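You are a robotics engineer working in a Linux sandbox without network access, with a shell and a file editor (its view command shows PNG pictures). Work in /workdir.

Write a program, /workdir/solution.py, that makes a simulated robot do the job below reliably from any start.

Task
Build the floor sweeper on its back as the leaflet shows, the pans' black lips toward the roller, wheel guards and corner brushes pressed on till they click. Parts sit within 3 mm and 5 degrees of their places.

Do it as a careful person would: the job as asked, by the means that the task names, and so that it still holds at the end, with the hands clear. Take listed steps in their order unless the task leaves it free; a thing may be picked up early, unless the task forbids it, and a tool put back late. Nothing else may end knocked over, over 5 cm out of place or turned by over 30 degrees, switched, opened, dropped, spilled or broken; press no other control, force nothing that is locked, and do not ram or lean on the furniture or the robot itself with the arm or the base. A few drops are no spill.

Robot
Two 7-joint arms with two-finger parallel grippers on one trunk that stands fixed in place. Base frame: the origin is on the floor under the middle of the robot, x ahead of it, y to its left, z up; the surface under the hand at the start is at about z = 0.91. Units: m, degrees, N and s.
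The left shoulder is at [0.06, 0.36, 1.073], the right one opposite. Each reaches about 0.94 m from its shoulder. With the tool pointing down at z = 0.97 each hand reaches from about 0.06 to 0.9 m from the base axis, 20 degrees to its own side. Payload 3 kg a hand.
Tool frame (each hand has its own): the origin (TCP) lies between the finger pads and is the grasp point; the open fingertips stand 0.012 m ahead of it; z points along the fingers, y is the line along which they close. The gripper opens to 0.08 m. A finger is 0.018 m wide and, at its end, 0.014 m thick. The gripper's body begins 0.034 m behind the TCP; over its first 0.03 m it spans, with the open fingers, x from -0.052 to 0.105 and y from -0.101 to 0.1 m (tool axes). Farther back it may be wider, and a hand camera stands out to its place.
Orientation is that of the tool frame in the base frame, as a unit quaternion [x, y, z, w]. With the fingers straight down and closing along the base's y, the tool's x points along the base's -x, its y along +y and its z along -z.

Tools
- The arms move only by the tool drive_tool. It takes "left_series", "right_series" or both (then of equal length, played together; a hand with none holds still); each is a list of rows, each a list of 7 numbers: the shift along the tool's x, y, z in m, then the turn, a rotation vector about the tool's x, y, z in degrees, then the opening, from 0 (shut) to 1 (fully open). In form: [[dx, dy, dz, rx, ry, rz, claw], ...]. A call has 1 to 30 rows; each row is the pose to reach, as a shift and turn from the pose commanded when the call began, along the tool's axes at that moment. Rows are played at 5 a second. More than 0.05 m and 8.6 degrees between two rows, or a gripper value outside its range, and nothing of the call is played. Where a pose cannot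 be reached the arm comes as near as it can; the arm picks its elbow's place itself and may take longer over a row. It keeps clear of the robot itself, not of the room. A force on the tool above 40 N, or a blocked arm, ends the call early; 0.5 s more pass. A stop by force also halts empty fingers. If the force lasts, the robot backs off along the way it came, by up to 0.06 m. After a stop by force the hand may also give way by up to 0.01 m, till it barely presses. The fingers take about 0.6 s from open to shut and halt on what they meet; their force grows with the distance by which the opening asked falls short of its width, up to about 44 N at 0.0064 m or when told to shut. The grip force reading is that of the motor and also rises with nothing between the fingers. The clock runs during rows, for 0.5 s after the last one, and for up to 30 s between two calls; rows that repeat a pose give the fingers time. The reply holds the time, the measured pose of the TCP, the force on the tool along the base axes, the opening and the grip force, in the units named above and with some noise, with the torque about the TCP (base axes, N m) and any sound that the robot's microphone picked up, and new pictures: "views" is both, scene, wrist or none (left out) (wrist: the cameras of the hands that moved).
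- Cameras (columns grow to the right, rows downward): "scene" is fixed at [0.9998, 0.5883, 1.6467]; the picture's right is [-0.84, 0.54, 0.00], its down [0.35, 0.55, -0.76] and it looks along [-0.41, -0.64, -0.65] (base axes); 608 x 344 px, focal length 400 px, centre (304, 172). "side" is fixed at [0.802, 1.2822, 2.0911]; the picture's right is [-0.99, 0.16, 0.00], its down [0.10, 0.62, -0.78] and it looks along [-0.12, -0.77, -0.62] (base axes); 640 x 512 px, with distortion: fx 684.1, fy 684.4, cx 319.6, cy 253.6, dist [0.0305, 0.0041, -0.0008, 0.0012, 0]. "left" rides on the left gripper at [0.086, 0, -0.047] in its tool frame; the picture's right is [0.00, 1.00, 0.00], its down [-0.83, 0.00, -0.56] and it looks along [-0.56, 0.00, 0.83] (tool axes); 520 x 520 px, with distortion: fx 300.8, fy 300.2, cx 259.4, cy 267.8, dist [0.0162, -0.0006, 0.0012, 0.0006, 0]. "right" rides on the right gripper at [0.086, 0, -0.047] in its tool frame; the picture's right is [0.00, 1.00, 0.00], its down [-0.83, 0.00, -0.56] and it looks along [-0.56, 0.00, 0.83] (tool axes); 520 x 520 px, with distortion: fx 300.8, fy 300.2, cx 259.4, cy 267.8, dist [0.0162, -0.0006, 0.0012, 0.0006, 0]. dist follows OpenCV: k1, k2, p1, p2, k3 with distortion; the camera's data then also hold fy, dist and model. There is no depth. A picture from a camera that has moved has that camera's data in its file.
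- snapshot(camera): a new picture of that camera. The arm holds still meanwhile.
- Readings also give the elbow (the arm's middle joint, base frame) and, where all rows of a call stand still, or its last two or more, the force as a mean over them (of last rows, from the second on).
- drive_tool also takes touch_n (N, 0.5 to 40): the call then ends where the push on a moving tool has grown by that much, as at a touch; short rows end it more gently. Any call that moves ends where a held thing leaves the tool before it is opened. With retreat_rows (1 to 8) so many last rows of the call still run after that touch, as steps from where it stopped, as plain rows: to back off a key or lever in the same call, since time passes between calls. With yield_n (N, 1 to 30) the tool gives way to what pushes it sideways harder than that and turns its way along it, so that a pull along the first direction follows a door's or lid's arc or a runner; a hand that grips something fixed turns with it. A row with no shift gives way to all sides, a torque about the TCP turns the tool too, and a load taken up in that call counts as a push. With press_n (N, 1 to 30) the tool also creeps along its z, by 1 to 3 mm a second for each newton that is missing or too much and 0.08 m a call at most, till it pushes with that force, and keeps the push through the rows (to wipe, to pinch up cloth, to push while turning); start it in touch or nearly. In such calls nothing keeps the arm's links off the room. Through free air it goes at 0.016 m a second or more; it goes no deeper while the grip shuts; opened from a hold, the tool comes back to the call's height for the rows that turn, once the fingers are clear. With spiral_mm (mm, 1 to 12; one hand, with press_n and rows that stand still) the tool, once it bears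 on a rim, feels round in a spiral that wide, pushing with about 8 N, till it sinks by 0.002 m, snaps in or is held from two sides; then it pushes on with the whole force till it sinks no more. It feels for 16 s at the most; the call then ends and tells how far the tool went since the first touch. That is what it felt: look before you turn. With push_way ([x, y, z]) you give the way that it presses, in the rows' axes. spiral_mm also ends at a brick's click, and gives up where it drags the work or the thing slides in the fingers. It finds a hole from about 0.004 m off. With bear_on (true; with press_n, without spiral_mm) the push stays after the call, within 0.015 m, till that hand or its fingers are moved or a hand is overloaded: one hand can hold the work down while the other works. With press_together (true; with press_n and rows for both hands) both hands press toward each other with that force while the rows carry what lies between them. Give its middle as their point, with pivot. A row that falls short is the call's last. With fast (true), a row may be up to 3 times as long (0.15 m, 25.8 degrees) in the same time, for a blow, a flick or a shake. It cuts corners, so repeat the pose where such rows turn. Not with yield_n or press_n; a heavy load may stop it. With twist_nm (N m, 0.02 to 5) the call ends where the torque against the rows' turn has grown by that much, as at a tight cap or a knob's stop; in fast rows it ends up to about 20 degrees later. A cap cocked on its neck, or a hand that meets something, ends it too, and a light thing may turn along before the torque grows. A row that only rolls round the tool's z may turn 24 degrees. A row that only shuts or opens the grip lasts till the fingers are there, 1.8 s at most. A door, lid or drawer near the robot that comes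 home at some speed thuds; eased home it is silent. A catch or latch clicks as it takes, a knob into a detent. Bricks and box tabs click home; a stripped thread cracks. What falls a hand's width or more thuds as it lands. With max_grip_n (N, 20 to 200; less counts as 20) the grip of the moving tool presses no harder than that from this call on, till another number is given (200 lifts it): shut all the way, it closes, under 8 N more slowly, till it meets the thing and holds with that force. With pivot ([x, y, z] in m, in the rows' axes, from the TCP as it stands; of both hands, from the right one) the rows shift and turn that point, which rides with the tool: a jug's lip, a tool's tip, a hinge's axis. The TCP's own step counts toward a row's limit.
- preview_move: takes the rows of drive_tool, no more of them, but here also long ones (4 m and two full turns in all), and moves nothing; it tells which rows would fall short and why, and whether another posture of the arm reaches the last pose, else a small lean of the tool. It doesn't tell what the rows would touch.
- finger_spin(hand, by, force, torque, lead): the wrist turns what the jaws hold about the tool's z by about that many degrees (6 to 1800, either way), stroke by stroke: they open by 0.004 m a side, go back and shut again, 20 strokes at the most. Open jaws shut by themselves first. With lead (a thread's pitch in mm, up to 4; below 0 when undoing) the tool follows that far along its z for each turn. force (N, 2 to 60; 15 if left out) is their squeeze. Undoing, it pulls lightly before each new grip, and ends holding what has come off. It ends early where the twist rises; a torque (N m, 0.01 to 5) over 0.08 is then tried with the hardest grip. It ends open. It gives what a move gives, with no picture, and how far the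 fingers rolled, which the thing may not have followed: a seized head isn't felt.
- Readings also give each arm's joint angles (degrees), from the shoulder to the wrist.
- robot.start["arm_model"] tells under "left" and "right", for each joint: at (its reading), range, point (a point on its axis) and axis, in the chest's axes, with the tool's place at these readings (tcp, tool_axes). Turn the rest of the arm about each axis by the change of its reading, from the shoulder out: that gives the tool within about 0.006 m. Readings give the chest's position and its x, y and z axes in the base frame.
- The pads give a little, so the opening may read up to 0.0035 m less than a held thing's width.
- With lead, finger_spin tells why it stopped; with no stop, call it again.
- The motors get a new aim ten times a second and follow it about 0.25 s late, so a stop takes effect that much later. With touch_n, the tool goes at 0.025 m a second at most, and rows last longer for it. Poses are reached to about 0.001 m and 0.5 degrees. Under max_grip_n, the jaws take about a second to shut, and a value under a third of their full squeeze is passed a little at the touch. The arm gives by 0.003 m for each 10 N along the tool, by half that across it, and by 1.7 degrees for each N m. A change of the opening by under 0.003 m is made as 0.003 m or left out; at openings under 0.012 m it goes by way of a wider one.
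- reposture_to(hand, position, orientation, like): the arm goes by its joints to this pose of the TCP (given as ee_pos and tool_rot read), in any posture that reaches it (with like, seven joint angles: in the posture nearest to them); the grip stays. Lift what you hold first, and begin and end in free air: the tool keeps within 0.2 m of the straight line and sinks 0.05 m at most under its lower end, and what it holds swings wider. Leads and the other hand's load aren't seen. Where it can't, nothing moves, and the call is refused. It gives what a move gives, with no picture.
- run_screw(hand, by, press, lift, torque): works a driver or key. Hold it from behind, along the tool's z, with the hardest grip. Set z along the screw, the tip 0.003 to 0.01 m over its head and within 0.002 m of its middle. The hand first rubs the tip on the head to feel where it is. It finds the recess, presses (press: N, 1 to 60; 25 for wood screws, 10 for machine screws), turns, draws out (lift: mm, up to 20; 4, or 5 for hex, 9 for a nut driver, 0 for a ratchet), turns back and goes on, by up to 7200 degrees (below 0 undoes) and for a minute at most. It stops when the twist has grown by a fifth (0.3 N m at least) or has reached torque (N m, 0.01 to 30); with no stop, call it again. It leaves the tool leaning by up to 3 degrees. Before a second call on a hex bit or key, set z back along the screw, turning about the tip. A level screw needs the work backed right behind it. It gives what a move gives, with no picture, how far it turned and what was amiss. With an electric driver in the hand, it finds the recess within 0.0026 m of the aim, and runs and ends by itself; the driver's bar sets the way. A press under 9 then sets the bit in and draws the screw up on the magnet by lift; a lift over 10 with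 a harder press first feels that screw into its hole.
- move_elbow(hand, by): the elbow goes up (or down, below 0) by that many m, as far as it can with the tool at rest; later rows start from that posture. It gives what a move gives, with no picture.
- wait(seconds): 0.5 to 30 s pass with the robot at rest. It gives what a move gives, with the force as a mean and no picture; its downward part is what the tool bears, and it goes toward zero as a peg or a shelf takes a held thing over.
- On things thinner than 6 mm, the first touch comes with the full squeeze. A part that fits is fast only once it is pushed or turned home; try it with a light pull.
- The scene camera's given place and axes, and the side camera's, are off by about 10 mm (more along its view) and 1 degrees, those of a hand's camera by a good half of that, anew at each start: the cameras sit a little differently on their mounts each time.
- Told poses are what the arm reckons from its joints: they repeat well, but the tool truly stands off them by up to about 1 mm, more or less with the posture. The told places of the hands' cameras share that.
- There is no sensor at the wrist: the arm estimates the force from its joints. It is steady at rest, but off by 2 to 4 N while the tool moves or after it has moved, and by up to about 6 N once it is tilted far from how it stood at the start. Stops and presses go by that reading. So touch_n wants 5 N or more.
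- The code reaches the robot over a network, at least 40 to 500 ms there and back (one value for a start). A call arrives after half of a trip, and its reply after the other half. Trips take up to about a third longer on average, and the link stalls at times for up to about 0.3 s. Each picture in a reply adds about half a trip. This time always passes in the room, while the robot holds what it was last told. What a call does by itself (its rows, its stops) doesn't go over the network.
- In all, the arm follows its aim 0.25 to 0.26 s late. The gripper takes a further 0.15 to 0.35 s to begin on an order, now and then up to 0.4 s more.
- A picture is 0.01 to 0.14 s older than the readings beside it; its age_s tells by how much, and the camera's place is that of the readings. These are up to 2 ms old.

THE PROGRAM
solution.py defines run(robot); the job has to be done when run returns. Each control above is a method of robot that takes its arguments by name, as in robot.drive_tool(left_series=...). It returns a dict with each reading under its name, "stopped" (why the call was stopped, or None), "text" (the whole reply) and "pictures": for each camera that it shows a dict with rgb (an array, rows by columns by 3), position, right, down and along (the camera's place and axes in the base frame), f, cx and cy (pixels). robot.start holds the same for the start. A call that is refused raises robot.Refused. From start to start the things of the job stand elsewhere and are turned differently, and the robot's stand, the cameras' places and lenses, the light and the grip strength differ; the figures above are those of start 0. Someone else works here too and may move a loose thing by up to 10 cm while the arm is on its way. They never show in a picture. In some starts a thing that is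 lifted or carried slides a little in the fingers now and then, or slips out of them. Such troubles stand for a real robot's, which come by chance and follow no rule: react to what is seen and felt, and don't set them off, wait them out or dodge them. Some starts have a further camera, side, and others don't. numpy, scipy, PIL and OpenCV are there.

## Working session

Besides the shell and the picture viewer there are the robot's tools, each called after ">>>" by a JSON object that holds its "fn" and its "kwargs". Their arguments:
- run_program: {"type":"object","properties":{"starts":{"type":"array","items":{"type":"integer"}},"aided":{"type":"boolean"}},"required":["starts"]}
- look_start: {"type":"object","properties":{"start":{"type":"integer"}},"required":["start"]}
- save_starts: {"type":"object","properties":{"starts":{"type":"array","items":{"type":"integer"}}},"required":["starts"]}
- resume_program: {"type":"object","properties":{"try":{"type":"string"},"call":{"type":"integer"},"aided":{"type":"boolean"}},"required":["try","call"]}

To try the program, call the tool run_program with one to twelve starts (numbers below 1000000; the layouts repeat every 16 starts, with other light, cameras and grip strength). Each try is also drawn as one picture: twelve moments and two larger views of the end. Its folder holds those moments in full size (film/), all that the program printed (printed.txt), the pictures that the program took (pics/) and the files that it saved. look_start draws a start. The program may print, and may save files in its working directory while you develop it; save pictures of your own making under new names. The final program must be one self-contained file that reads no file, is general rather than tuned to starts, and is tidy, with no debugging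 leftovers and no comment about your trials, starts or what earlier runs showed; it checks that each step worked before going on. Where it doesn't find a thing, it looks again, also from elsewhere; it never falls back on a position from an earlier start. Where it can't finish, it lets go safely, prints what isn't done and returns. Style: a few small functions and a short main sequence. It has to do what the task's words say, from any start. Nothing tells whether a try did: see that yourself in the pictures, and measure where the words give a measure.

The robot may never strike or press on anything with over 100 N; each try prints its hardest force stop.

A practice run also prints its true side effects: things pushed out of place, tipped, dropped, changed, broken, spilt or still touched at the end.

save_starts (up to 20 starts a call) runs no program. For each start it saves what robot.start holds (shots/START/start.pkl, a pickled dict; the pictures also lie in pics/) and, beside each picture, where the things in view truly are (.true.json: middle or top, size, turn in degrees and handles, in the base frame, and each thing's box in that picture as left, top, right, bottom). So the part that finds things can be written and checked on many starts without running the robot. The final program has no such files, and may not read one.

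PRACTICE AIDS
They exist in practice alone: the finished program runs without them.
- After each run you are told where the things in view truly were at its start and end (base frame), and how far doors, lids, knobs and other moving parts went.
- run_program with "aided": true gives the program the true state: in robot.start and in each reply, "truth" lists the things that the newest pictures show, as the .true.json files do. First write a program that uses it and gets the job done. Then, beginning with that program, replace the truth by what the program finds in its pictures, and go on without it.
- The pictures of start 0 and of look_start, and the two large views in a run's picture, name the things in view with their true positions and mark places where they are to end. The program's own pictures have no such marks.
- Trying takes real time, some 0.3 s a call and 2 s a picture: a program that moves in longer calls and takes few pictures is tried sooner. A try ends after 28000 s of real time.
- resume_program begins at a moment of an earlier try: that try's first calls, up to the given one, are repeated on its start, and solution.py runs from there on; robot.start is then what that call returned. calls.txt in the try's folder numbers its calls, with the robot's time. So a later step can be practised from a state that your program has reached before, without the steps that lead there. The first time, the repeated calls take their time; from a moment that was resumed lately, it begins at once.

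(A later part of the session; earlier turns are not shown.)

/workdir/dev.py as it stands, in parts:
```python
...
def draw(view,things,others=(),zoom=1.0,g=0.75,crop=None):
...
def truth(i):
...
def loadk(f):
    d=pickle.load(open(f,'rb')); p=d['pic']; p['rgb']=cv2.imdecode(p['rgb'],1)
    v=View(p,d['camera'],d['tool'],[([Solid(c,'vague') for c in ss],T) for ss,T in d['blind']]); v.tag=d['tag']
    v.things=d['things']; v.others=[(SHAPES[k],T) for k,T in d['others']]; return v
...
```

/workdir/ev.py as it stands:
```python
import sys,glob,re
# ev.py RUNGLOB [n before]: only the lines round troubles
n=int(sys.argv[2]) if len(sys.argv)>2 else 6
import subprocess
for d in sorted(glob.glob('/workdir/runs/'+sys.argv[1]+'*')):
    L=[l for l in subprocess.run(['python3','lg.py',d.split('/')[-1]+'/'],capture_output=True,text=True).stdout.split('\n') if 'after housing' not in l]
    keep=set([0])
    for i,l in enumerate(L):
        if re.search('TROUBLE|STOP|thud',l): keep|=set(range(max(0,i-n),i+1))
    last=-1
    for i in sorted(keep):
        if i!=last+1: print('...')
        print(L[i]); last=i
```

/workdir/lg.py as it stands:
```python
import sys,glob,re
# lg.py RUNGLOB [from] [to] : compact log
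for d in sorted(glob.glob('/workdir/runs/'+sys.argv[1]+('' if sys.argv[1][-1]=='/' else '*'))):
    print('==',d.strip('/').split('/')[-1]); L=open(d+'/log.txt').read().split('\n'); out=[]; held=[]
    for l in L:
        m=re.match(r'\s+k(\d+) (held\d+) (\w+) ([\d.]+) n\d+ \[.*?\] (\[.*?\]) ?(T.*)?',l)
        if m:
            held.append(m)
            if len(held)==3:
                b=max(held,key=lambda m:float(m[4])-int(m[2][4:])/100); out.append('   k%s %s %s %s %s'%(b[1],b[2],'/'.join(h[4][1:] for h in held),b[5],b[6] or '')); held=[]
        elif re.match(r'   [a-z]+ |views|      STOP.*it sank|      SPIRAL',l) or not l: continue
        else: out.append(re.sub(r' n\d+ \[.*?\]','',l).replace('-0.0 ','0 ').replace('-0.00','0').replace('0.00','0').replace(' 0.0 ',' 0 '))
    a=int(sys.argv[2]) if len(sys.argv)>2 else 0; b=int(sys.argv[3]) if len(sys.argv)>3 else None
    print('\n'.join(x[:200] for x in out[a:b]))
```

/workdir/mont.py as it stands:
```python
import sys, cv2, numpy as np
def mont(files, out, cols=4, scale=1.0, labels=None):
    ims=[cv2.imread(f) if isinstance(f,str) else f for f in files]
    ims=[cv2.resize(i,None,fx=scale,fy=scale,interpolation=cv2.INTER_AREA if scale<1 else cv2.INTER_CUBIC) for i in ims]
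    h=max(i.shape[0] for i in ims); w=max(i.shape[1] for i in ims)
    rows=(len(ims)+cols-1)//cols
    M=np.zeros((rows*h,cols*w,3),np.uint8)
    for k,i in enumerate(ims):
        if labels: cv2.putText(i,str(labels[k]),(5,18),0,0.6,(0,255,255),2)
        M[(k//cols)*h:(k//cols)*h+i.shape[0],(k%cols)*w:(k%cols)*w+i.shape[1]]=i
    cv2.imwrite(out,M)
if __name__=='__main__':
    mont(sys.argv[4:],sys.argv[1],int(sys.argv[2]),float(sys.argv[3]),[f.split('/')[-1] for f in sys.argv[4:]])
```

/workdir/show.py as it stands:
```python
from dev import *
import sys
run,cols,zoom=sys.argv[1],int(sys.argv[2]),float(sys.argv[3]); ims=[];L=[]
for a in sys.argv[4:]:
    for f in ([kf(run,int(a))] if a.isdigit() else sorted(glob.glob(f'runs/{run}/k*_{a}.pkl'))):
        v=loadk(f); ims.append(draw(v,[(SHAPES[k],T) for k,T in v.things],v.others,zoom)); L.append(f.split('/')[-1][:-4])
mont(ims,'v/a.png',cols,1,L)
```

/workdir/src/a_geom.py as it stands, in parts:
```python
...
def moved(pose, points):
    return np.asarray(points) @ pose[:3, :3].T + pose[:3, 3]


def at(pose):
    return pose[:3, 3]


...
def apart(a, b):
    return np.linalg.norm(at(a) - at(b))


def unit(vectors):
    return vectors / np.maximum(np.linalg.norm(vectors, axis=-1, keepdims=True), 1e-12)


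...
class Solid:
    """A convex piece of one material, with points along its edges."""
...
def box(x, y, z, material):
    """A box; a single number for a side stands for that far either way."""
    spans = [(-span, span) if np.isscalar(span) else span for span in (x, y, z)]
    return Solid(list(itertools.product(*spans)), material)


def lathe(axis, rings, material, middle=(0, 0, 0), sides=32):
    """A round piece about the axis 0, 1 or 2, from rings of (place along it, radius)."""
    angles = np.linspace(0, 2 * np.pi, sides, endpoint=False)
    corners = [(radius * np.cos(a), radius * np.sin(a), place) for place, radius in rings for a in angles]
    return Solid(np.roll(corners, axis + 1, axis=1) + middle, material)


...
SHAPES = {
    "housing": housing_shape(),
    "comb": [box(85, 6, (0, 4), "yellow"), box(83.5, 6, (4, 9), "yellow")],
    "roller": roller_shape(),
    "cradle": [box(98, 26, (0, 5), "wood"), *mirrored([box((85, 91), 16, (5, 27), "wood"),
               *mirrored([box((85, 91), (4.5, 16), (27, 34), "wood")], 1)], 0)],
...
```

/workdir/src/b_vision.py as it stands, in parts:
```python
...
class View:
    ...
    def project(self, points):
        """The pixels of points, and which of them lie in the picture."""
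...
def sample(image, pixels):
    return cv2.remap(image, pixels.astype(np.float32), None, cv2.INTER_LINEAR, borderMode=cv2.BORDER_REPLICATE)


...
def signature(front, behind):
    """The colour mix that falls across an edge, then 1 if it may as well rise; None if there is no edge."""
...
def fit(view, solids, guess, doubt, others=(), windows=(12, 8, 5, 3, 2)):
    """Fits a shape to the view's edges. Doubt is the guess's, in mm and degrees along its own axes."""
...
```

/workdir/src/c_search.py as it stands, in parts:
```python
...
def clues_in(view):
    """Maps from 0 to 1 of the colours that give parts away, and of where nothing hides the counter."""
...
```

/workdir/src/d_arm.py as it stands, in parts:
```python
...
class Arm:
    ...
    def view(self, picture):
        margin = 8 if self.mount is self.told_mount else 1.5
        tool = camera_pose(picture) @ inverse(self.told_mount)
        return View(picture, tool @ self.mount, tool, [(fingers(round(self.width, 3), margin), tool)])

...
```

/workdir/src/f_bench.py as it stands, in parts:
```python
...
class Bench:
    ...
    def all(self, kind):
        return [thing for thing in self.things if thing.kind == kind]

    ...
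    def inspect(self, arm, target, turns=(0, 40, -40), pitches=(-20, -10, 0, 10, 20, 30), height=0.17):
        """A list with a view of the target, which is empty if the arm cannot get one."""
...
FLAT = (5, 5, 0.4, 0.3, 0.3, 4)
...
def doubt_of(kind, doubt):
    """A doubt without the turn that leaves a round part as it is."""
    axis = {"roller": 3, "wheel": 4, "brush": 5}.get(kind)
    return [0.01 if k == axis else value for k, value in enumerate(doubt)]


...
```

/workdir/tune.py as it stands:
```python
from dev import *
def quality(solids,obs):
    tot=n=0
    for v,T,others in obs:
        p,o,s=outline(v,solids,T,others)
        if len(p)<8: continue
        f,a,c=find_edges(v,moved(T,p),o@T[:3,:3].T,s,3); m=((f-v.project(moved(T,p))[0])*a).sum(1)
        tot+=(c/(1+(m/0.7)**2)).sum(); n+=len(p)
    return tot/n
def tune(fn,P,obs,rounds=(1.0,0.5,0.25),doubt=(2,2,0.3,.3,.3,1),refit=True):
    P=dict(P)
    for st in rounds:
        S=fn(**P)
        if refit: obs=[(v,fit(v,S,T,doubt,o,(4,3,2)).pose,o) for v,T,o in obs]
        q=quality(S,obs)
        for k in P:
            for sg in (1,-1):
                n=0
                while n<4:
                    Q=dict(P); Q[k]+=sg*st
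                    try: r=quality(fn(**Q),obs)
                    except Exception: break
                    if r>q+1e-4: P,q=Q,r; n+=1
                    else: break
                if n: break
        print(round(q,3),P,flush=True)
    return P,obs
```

View /workdir/v/a.png

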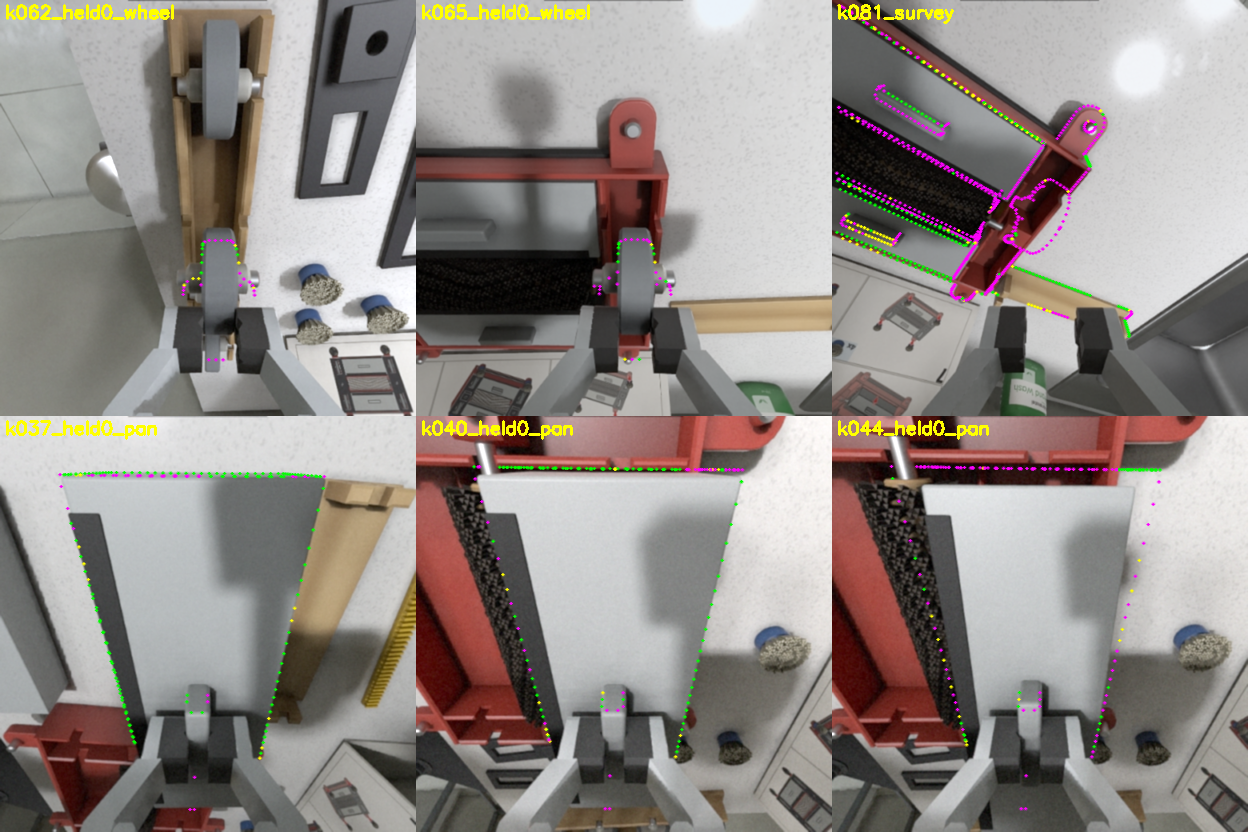

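```bash
cd /workdir && python3 lg.py 015_start7 | grep -v 'after housing\|gripped' | sed -n 3,42p | cut -c1-150; python3 ev.py 015_start11 22 | cut -c1-150 | head -16
```

```text
cal right [8.7 0.6 5.8 | -0.01 0.18 0] [615.7 107.1 910.0 | 0 0 -132.28] [0.26 0.39 0.23 0.26 0.19 0.36] [0.92, 0.87, 0.89, 0.91, 0.94, 0.93]
plan comb left 8.4062 [0.0 0 0.0 | 0 -6.28 179.89] [-50.0 0 15.0 | -180 0 0] [0.0 0 4.0 | 0 0 180]
   k26 pick comb 0.99 [1.1 -1.6 -0.1 | 0 0.01 0.20] T[0 0 0]
   k29 held18 .49/.69/.87 [0.8 -1.0 -1.9 | 0.01 0.72 -0.05] T[-2  1  2]
   k30 held0 .90/.92/.92 [0.0 0.2 0.0 | 0.00 0.00 0.00] T[-2  0  2]
   k33 place housing 0.72 [-1.0 -1.3 -0.1 | -0.19 -0.10 -0.13] T[1 0 0]
down [-0.4 -0.9 -1.4 | -0.21 0.24 0.01] [0.06, -0.21, 0.03]
   k35 after comb 1.00 [-0.3 0.7 -0.6 | -0.06 0.94 -0.02] T[-1  0  0]
plan roller left 2.6789 [0.0 0 0.0 | 24.00 0 0] [0.0 0 4.0 | 0 180 0] [0.0 0 34.5 | 0 0 0]
   k36 pick roller 0.29 [0.6 -0.9 0 | 0 0.02 0.61] T[ 0 11  0]
TROUBLE the roller is not where it was [-234.0 147.7 85.9 | 12.49 -173.25 -36.66] 0.0489
plan roller left 3.454 [0.0 0 0.0 | 23.00 0 0] [0.0 0 4.0 | 0 180 0] [0.0 0 34.5 | 0 0 0]
   k39 pick roller 0.50 [-0.8 0.2 0.1 | 0 -0.02 0.30] T[-18  -1   2]
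   k40 held0 .31/.30/.38 [0.2 -0.3 -0.0 | 0.00 -0.00 0.06] T[-17   1   2]
   k43 held0 .36/.36/.45 [0.4 -0.3 0.0 | -0.00 0.00 0.04] T[-17   1   2]
   k46 place housing 0.68 [-1.0 0.3 0.1 | 0.07 0.13 -0.02] T[ 2  0 -1]
down [-0.4 0.3 7.7 | 0.34 0.13 -0.06] [0.1, -0.1, 0.13]
spiral [0.2 0.4 6.3 | 0.14 -0.03 0.35] 0.0405
   k47 held0 .09/.11/.15 [-0.3 -0.4 0.0 | -0.00 0.00 0.03] T[-17   1   5]
   k50 place housing 0.67 [-12.7 -1.4 0 | -0.04 0.08 -0.61] T[ 2 -1 -1]
down [-0.8 0 7.4 | 0.20 0.51 0.20] [0.04, 0.02, -0.06]
spiral [-0.3 0.2 6.2 | 0.01 0.34 0.71] 0.0405
   k51 held0 .09/.11/.15 [-0.4 0.3 0.0 | -0.00 -0.00 0.16] T[-17   1   6]
   k54 place housing 0.67 [-12.2 -3.6 0.1 | -0.02 0.04 -0.54] T[ 2  0 -1]
down [0.0 0.5 7.0 | 0.32 0.43 0.12] [0.08, -0.11, -0.1]
spiral [0.4 0.4 5.7 | 0.34 0.17 0.27] 0.0405
   k55 held0 .07/.10/.13 [0.4 0.1 -0.0 | 0.00 -0.00 0.06] T[-17   1   6]
   k58 place housing 0.59 [-6.9 -2.5 -0.1 | 0.06 -0.01 -1.47] T[-3  0  0]
down [0.3 0.6 6.6 | 0.32 0.30 -0.16] [0.05, -0.21, -0.06]
spiral [-0.6 0.7 5.6 | 0.17 0.23 0.71] 0.0405
TROUBLE the roller does not go in [-1.1 1.0 43.4 | 1.05 -179.70 -0.27] 0.0405
still held roller 0.0405
plan roller left 4.9018 [0.0 0 0.0 | 27.00 0 0] [0.0 0 6.2 | 0 -175.00 0] [0.0 0 34.5 | 0 0 0]
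   k61 pick roller 0.40 [-1.6 -0.4 0.1 | 0 0.01 0.16] T[28 -1  1]
   k64 held18 .27/.26/.48 [-0.5 0.8 1.7 | 0.00 -0.30 0.10] T[31  0  0]
   k65 held0 .40/.43/.43 [-0.7 0.1 -0.0 | -0.00 0.00 -0.08] T[32  1  0]
   k68 place housing 0.65 [-9.0 -0.9 -0.2 | 0.07 0 -0.28] T[-3  0  0]
down [0.6 0 10.6 | -0.08 -0.40 0.05] [0.0, -0.05, 0.03]
spiral [-7.6 -4.7 6.6 | 0.30 0.59 2.14] 0.0408
spiral [-8.5 -6.1 3.3 | 0.28 0.27 4.50] 0.0405
== 015_start11
...
plan guard left 1.0205 [0.0 0 0.0 | 0 0 0] [0.0 0 19.0 | 0 180 0] [-105.5 0 40.0 | 0 0 0]
   k106 pick guard 1.00 [0.8 -0.6 0.3 | 0 0.20 -0.02] T[0 0 0]
gripped guard 0.0316 40.9 [-0.5 0.2 -0.4 | -0.21 -0.18 -0.24]
   k107 held0 .86/.88/.88 [-0.6 0.4 -0.1 | 0.01 -0.00 -0.01] T[0 0 0]
   k110 held0 .42/.10/.50 [0.6 0.0 0.0 | -0.07 0.00 0.31] T[-1  1 -5]
   k113 place housing 0.64 [0.2 1.8 -0.5 | -0.11 -0.22 0.13] T[ 0 -1  0]
down [0 0.3 13.8 | -0.13 0.11 0.16] [-0.12, 0.21, 0.14]
spiral [0 1.1 6.9 | 0.38 0.12 0.16] 0.0312
spiral [-0.2 1.6 6.8 | 0.22 0.32 -0.35] 0.0312
   k114 held0 .38/.39/.52 [0.1 0.0 -0.0 | 0.01 0.00 0.06] T[-2  0 -5]
   k117 place housing 0.65 [-0.4 -0.9 -0.2 | -0.11 -0.07 -0.45] T[ 0 -1  0]
down [0.0 0.5 13.5 | -0.17 0.12 0.06] [0.17, 0.07, 0.07]
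spiral [-0.5 1.1 7.1 | 0.29 0.29 0.16] 0.0312
spiral [-0.6 1.4 7.1 | 0.13 0.49 -0.71] 0.0312
```

```bash
cd /workdir && python3 show.py 015_start7 4 0.7 36 39 40 43 61 62 65 47
```

```text
(no output)
```

View /workdir/v/a.png

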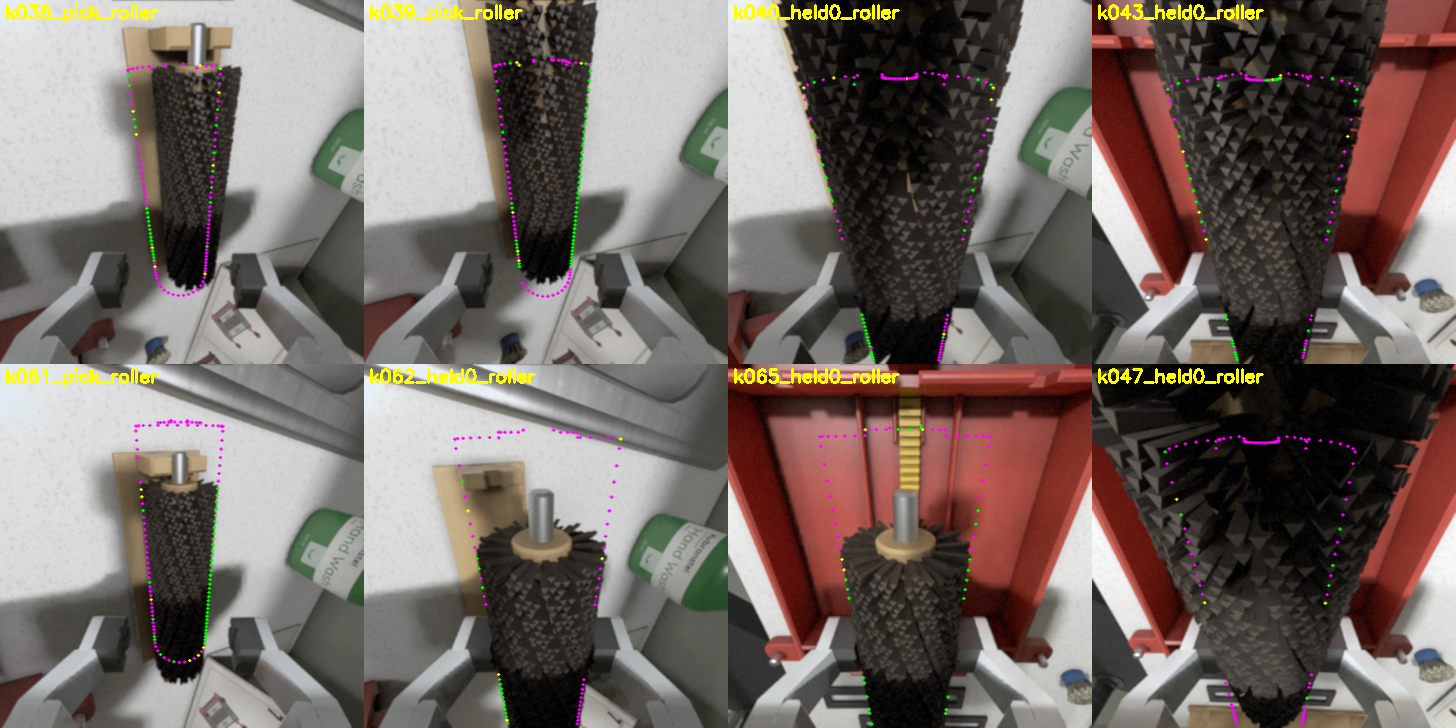

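```bash
cd /workdir && cat > t5.py <<'E'
from dev import *
import sys
run,s,kind=sys.argv[1],int(sys.argv[2]),sys.argv[3]
vs=[loadk(f) for f in sorted(glob.glob(f'runs/{run}/k0[0-2]*_survey.pkl'))]; ims=[];L=[]
for T in truth(s)[kind]:
    points = moved(T, np.vstack([solid.corners for solid in SHAPES[kind]]))
    def worth(view):
        pixels, inside = view.project(points)
        shown = np.mean(inside * sample(clues_in(view)["clear"], pixels[None])[0])
        return shown ** 3 * unit(at(T) - at(view.camera))[2] ** 2 / apart(view.camera, T)
    for v in sorted(vs,key=worth,reverse=True)[:2]:
        F=fit(v,SHAPES[kind],T,doubt_of(kind,FLAT)); ims.append(draw(v,[(SHAPES[kind],F.pose)],[],4 if kind=='brush' else 1.2,crop=300)); L.append('%.2f w%.1f n%d'%(F.score,worth(v),F.seen))
mont(ims,'v/%s.png'%sys.argv[4],4,1,L)
E
python3 t5.py 015_start8 8 brush a; python3 t5.py 015_start7 7 comb b;  python3 t5.py 015_start3 3 comb c; python3 -c "
import cv2,numpy as np; b=np.hstack([cv2.imread('v/b.png')[:,:600],cv2.imread('v/c.png')[:,:600]]); cv2.imwrite('v/a.png',np.vstack([cv2.imread('v/a.png'),b]))"
```

```text
(no output)
```

View /workdir/v/a.png

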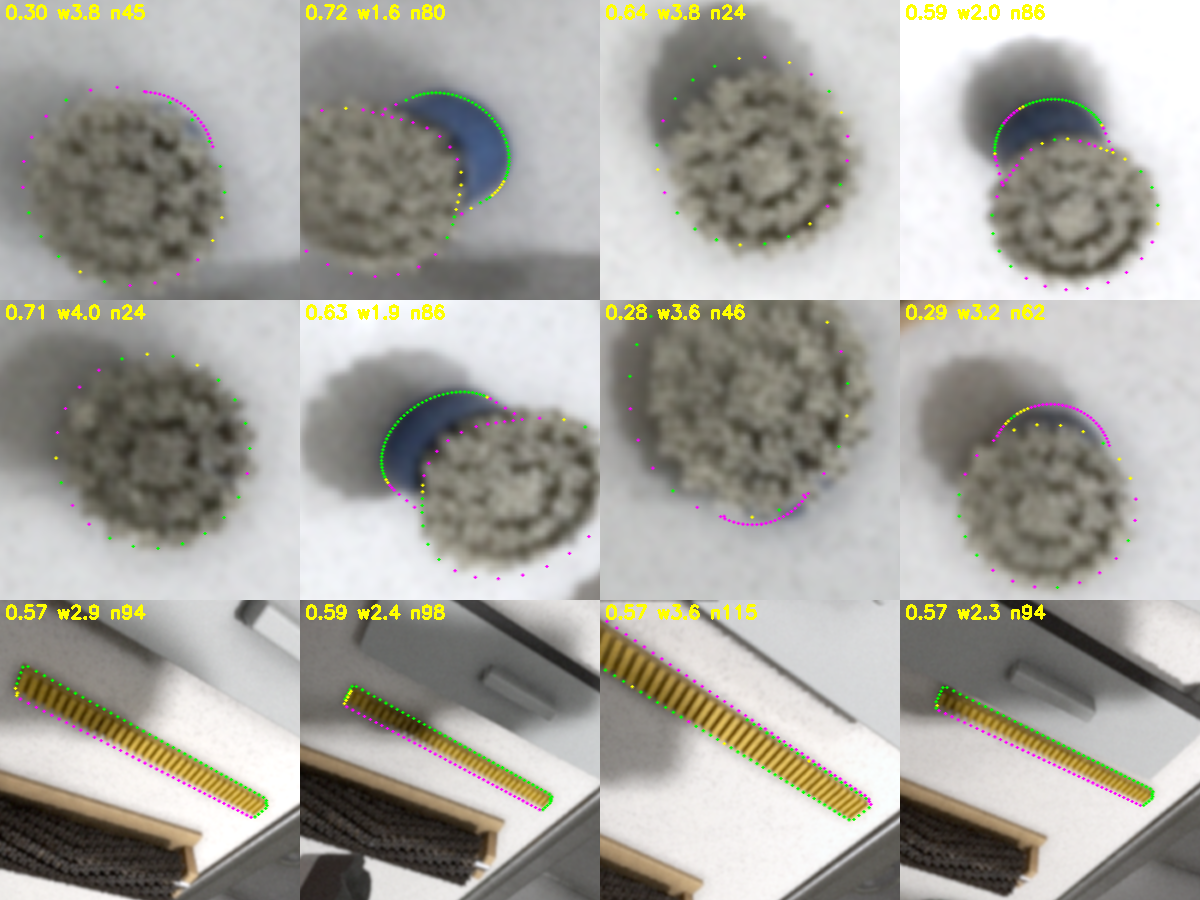

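```bash
cd /workdir && cat > tu3.py <<'E'
from tune import *
import sys,inspect
def comb(X=85,Y=6,t=4,tx=83.5,ty=5,ty2=4,H=9):
    return [box(X,Y,(0,t),"yellow"),Solid([(a*tx,b*y,z) for a in(1,-1) for b in(1,-1) for y,z in((ty,t),(ty2,H))],"yellow")]
def brush(r=13,h=11.5,b0=11,h1=21,b1=18,H=24,b2=9):
    return [lathe(2, [(0, r), (h, r)], "blue",sides=48), lathe(2, [(h, b0), (h1, b1),(H,b2)], "bristle",sides=32)]
kind=sys.argv[1]; obs=[]
for s in (3,5,6,7,8,11):
    run=f'015_start{s}'
    vs=[loadk(f) for f in sorted(glob.glob(f'runs/{run}/k0[0-2]*_survey.pkl'))]
    for T in truth(s)[kind][:2]:
        c=[(apart(v.camera,T),i) for i,v in enumerate(vs) if v.project(moved(T,np.vstack([q.corners for q in SHAPES[kind]])))[1].all()]
        for d,i in sorted(c)[:3 if kind=='comb' else 2]:
            F=fit(vs[i],SHAPES[kind],T,doubt_of(kind,(3,3,.3,.2,.2,2)))
            if F.score>.3 and F.seen>20: obs.append((vs[i],F.pose,[]))
    for f in sorted(glob.glob(f'runs/{run}/k*_pick_{kind}.pkl'))[:2]+sorted(glob.glob(f'runs/{run}/k*_held0_{kind}.pkl'))[:1]:
        v=loadk(f); 
        if fit(v,SHAPES[kind],v.things[0][1],doubt_of(kind,(1,1,.3,.2,.2,1))).score>.5: obs.append((v,v.things[0][1],[]))
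fn=globals()[kind]; print(len(obs)); tune(fn,{k:p.default for k,p in inspect.signature(fn).parameters.items()},obs,(1,0.5,0.5,0.25),doubt_of(kind,(2,2,.3,.2,.2,1)))
E
python3 tu3.py comb > v/o1.txt & python3 tu3.py brush; wait; cat v/o1.txt
```

```text
38
0.551 {'r': 13, 'h': 9.5, 'b0': 11, 'h1': 21, 'b1': 18, 'H': 23, 'b2': 9}
0.56 {'r': 13, 'h': 9.5, 'b0': 11, 'h1': 21, 'b1': 18, 'H': 23, 'b2': 9}
0.561 {'r': 13, 'h': 9.5, 'b0': 11, 'h1': 21, 'b1': 18, 'H': 23, 'b2': 9}
0.562 {'r': 13, 'h': 9.5, 'b0': 11.25, 'h1': 21, 'b1': 18, 'H': 23, 'b2': 9}
28
0.731 {'X': 85, 'Y': 6, 't': 4, 'tx': 83.5, 'ty': 6, 'ty2': 4, 'H': 9}
0.744 {'X': 85, 'Y': 6, 't': 4.5, 'tx': 83.5, 'ty': 6, 'ty2': 4, 'H': 9}
0.751 {'X': 85, 'Y': 6, 't': 4.5, 'tx': 83.5, 'ty': 6, 'ty2': 4, 'H': 9}
0.758 {'X': 85, 'Y': 6, 't': 4.75, 'tx': 83.75, 'ty': 6, 'ty2': 3.75, 'H': 9}
```

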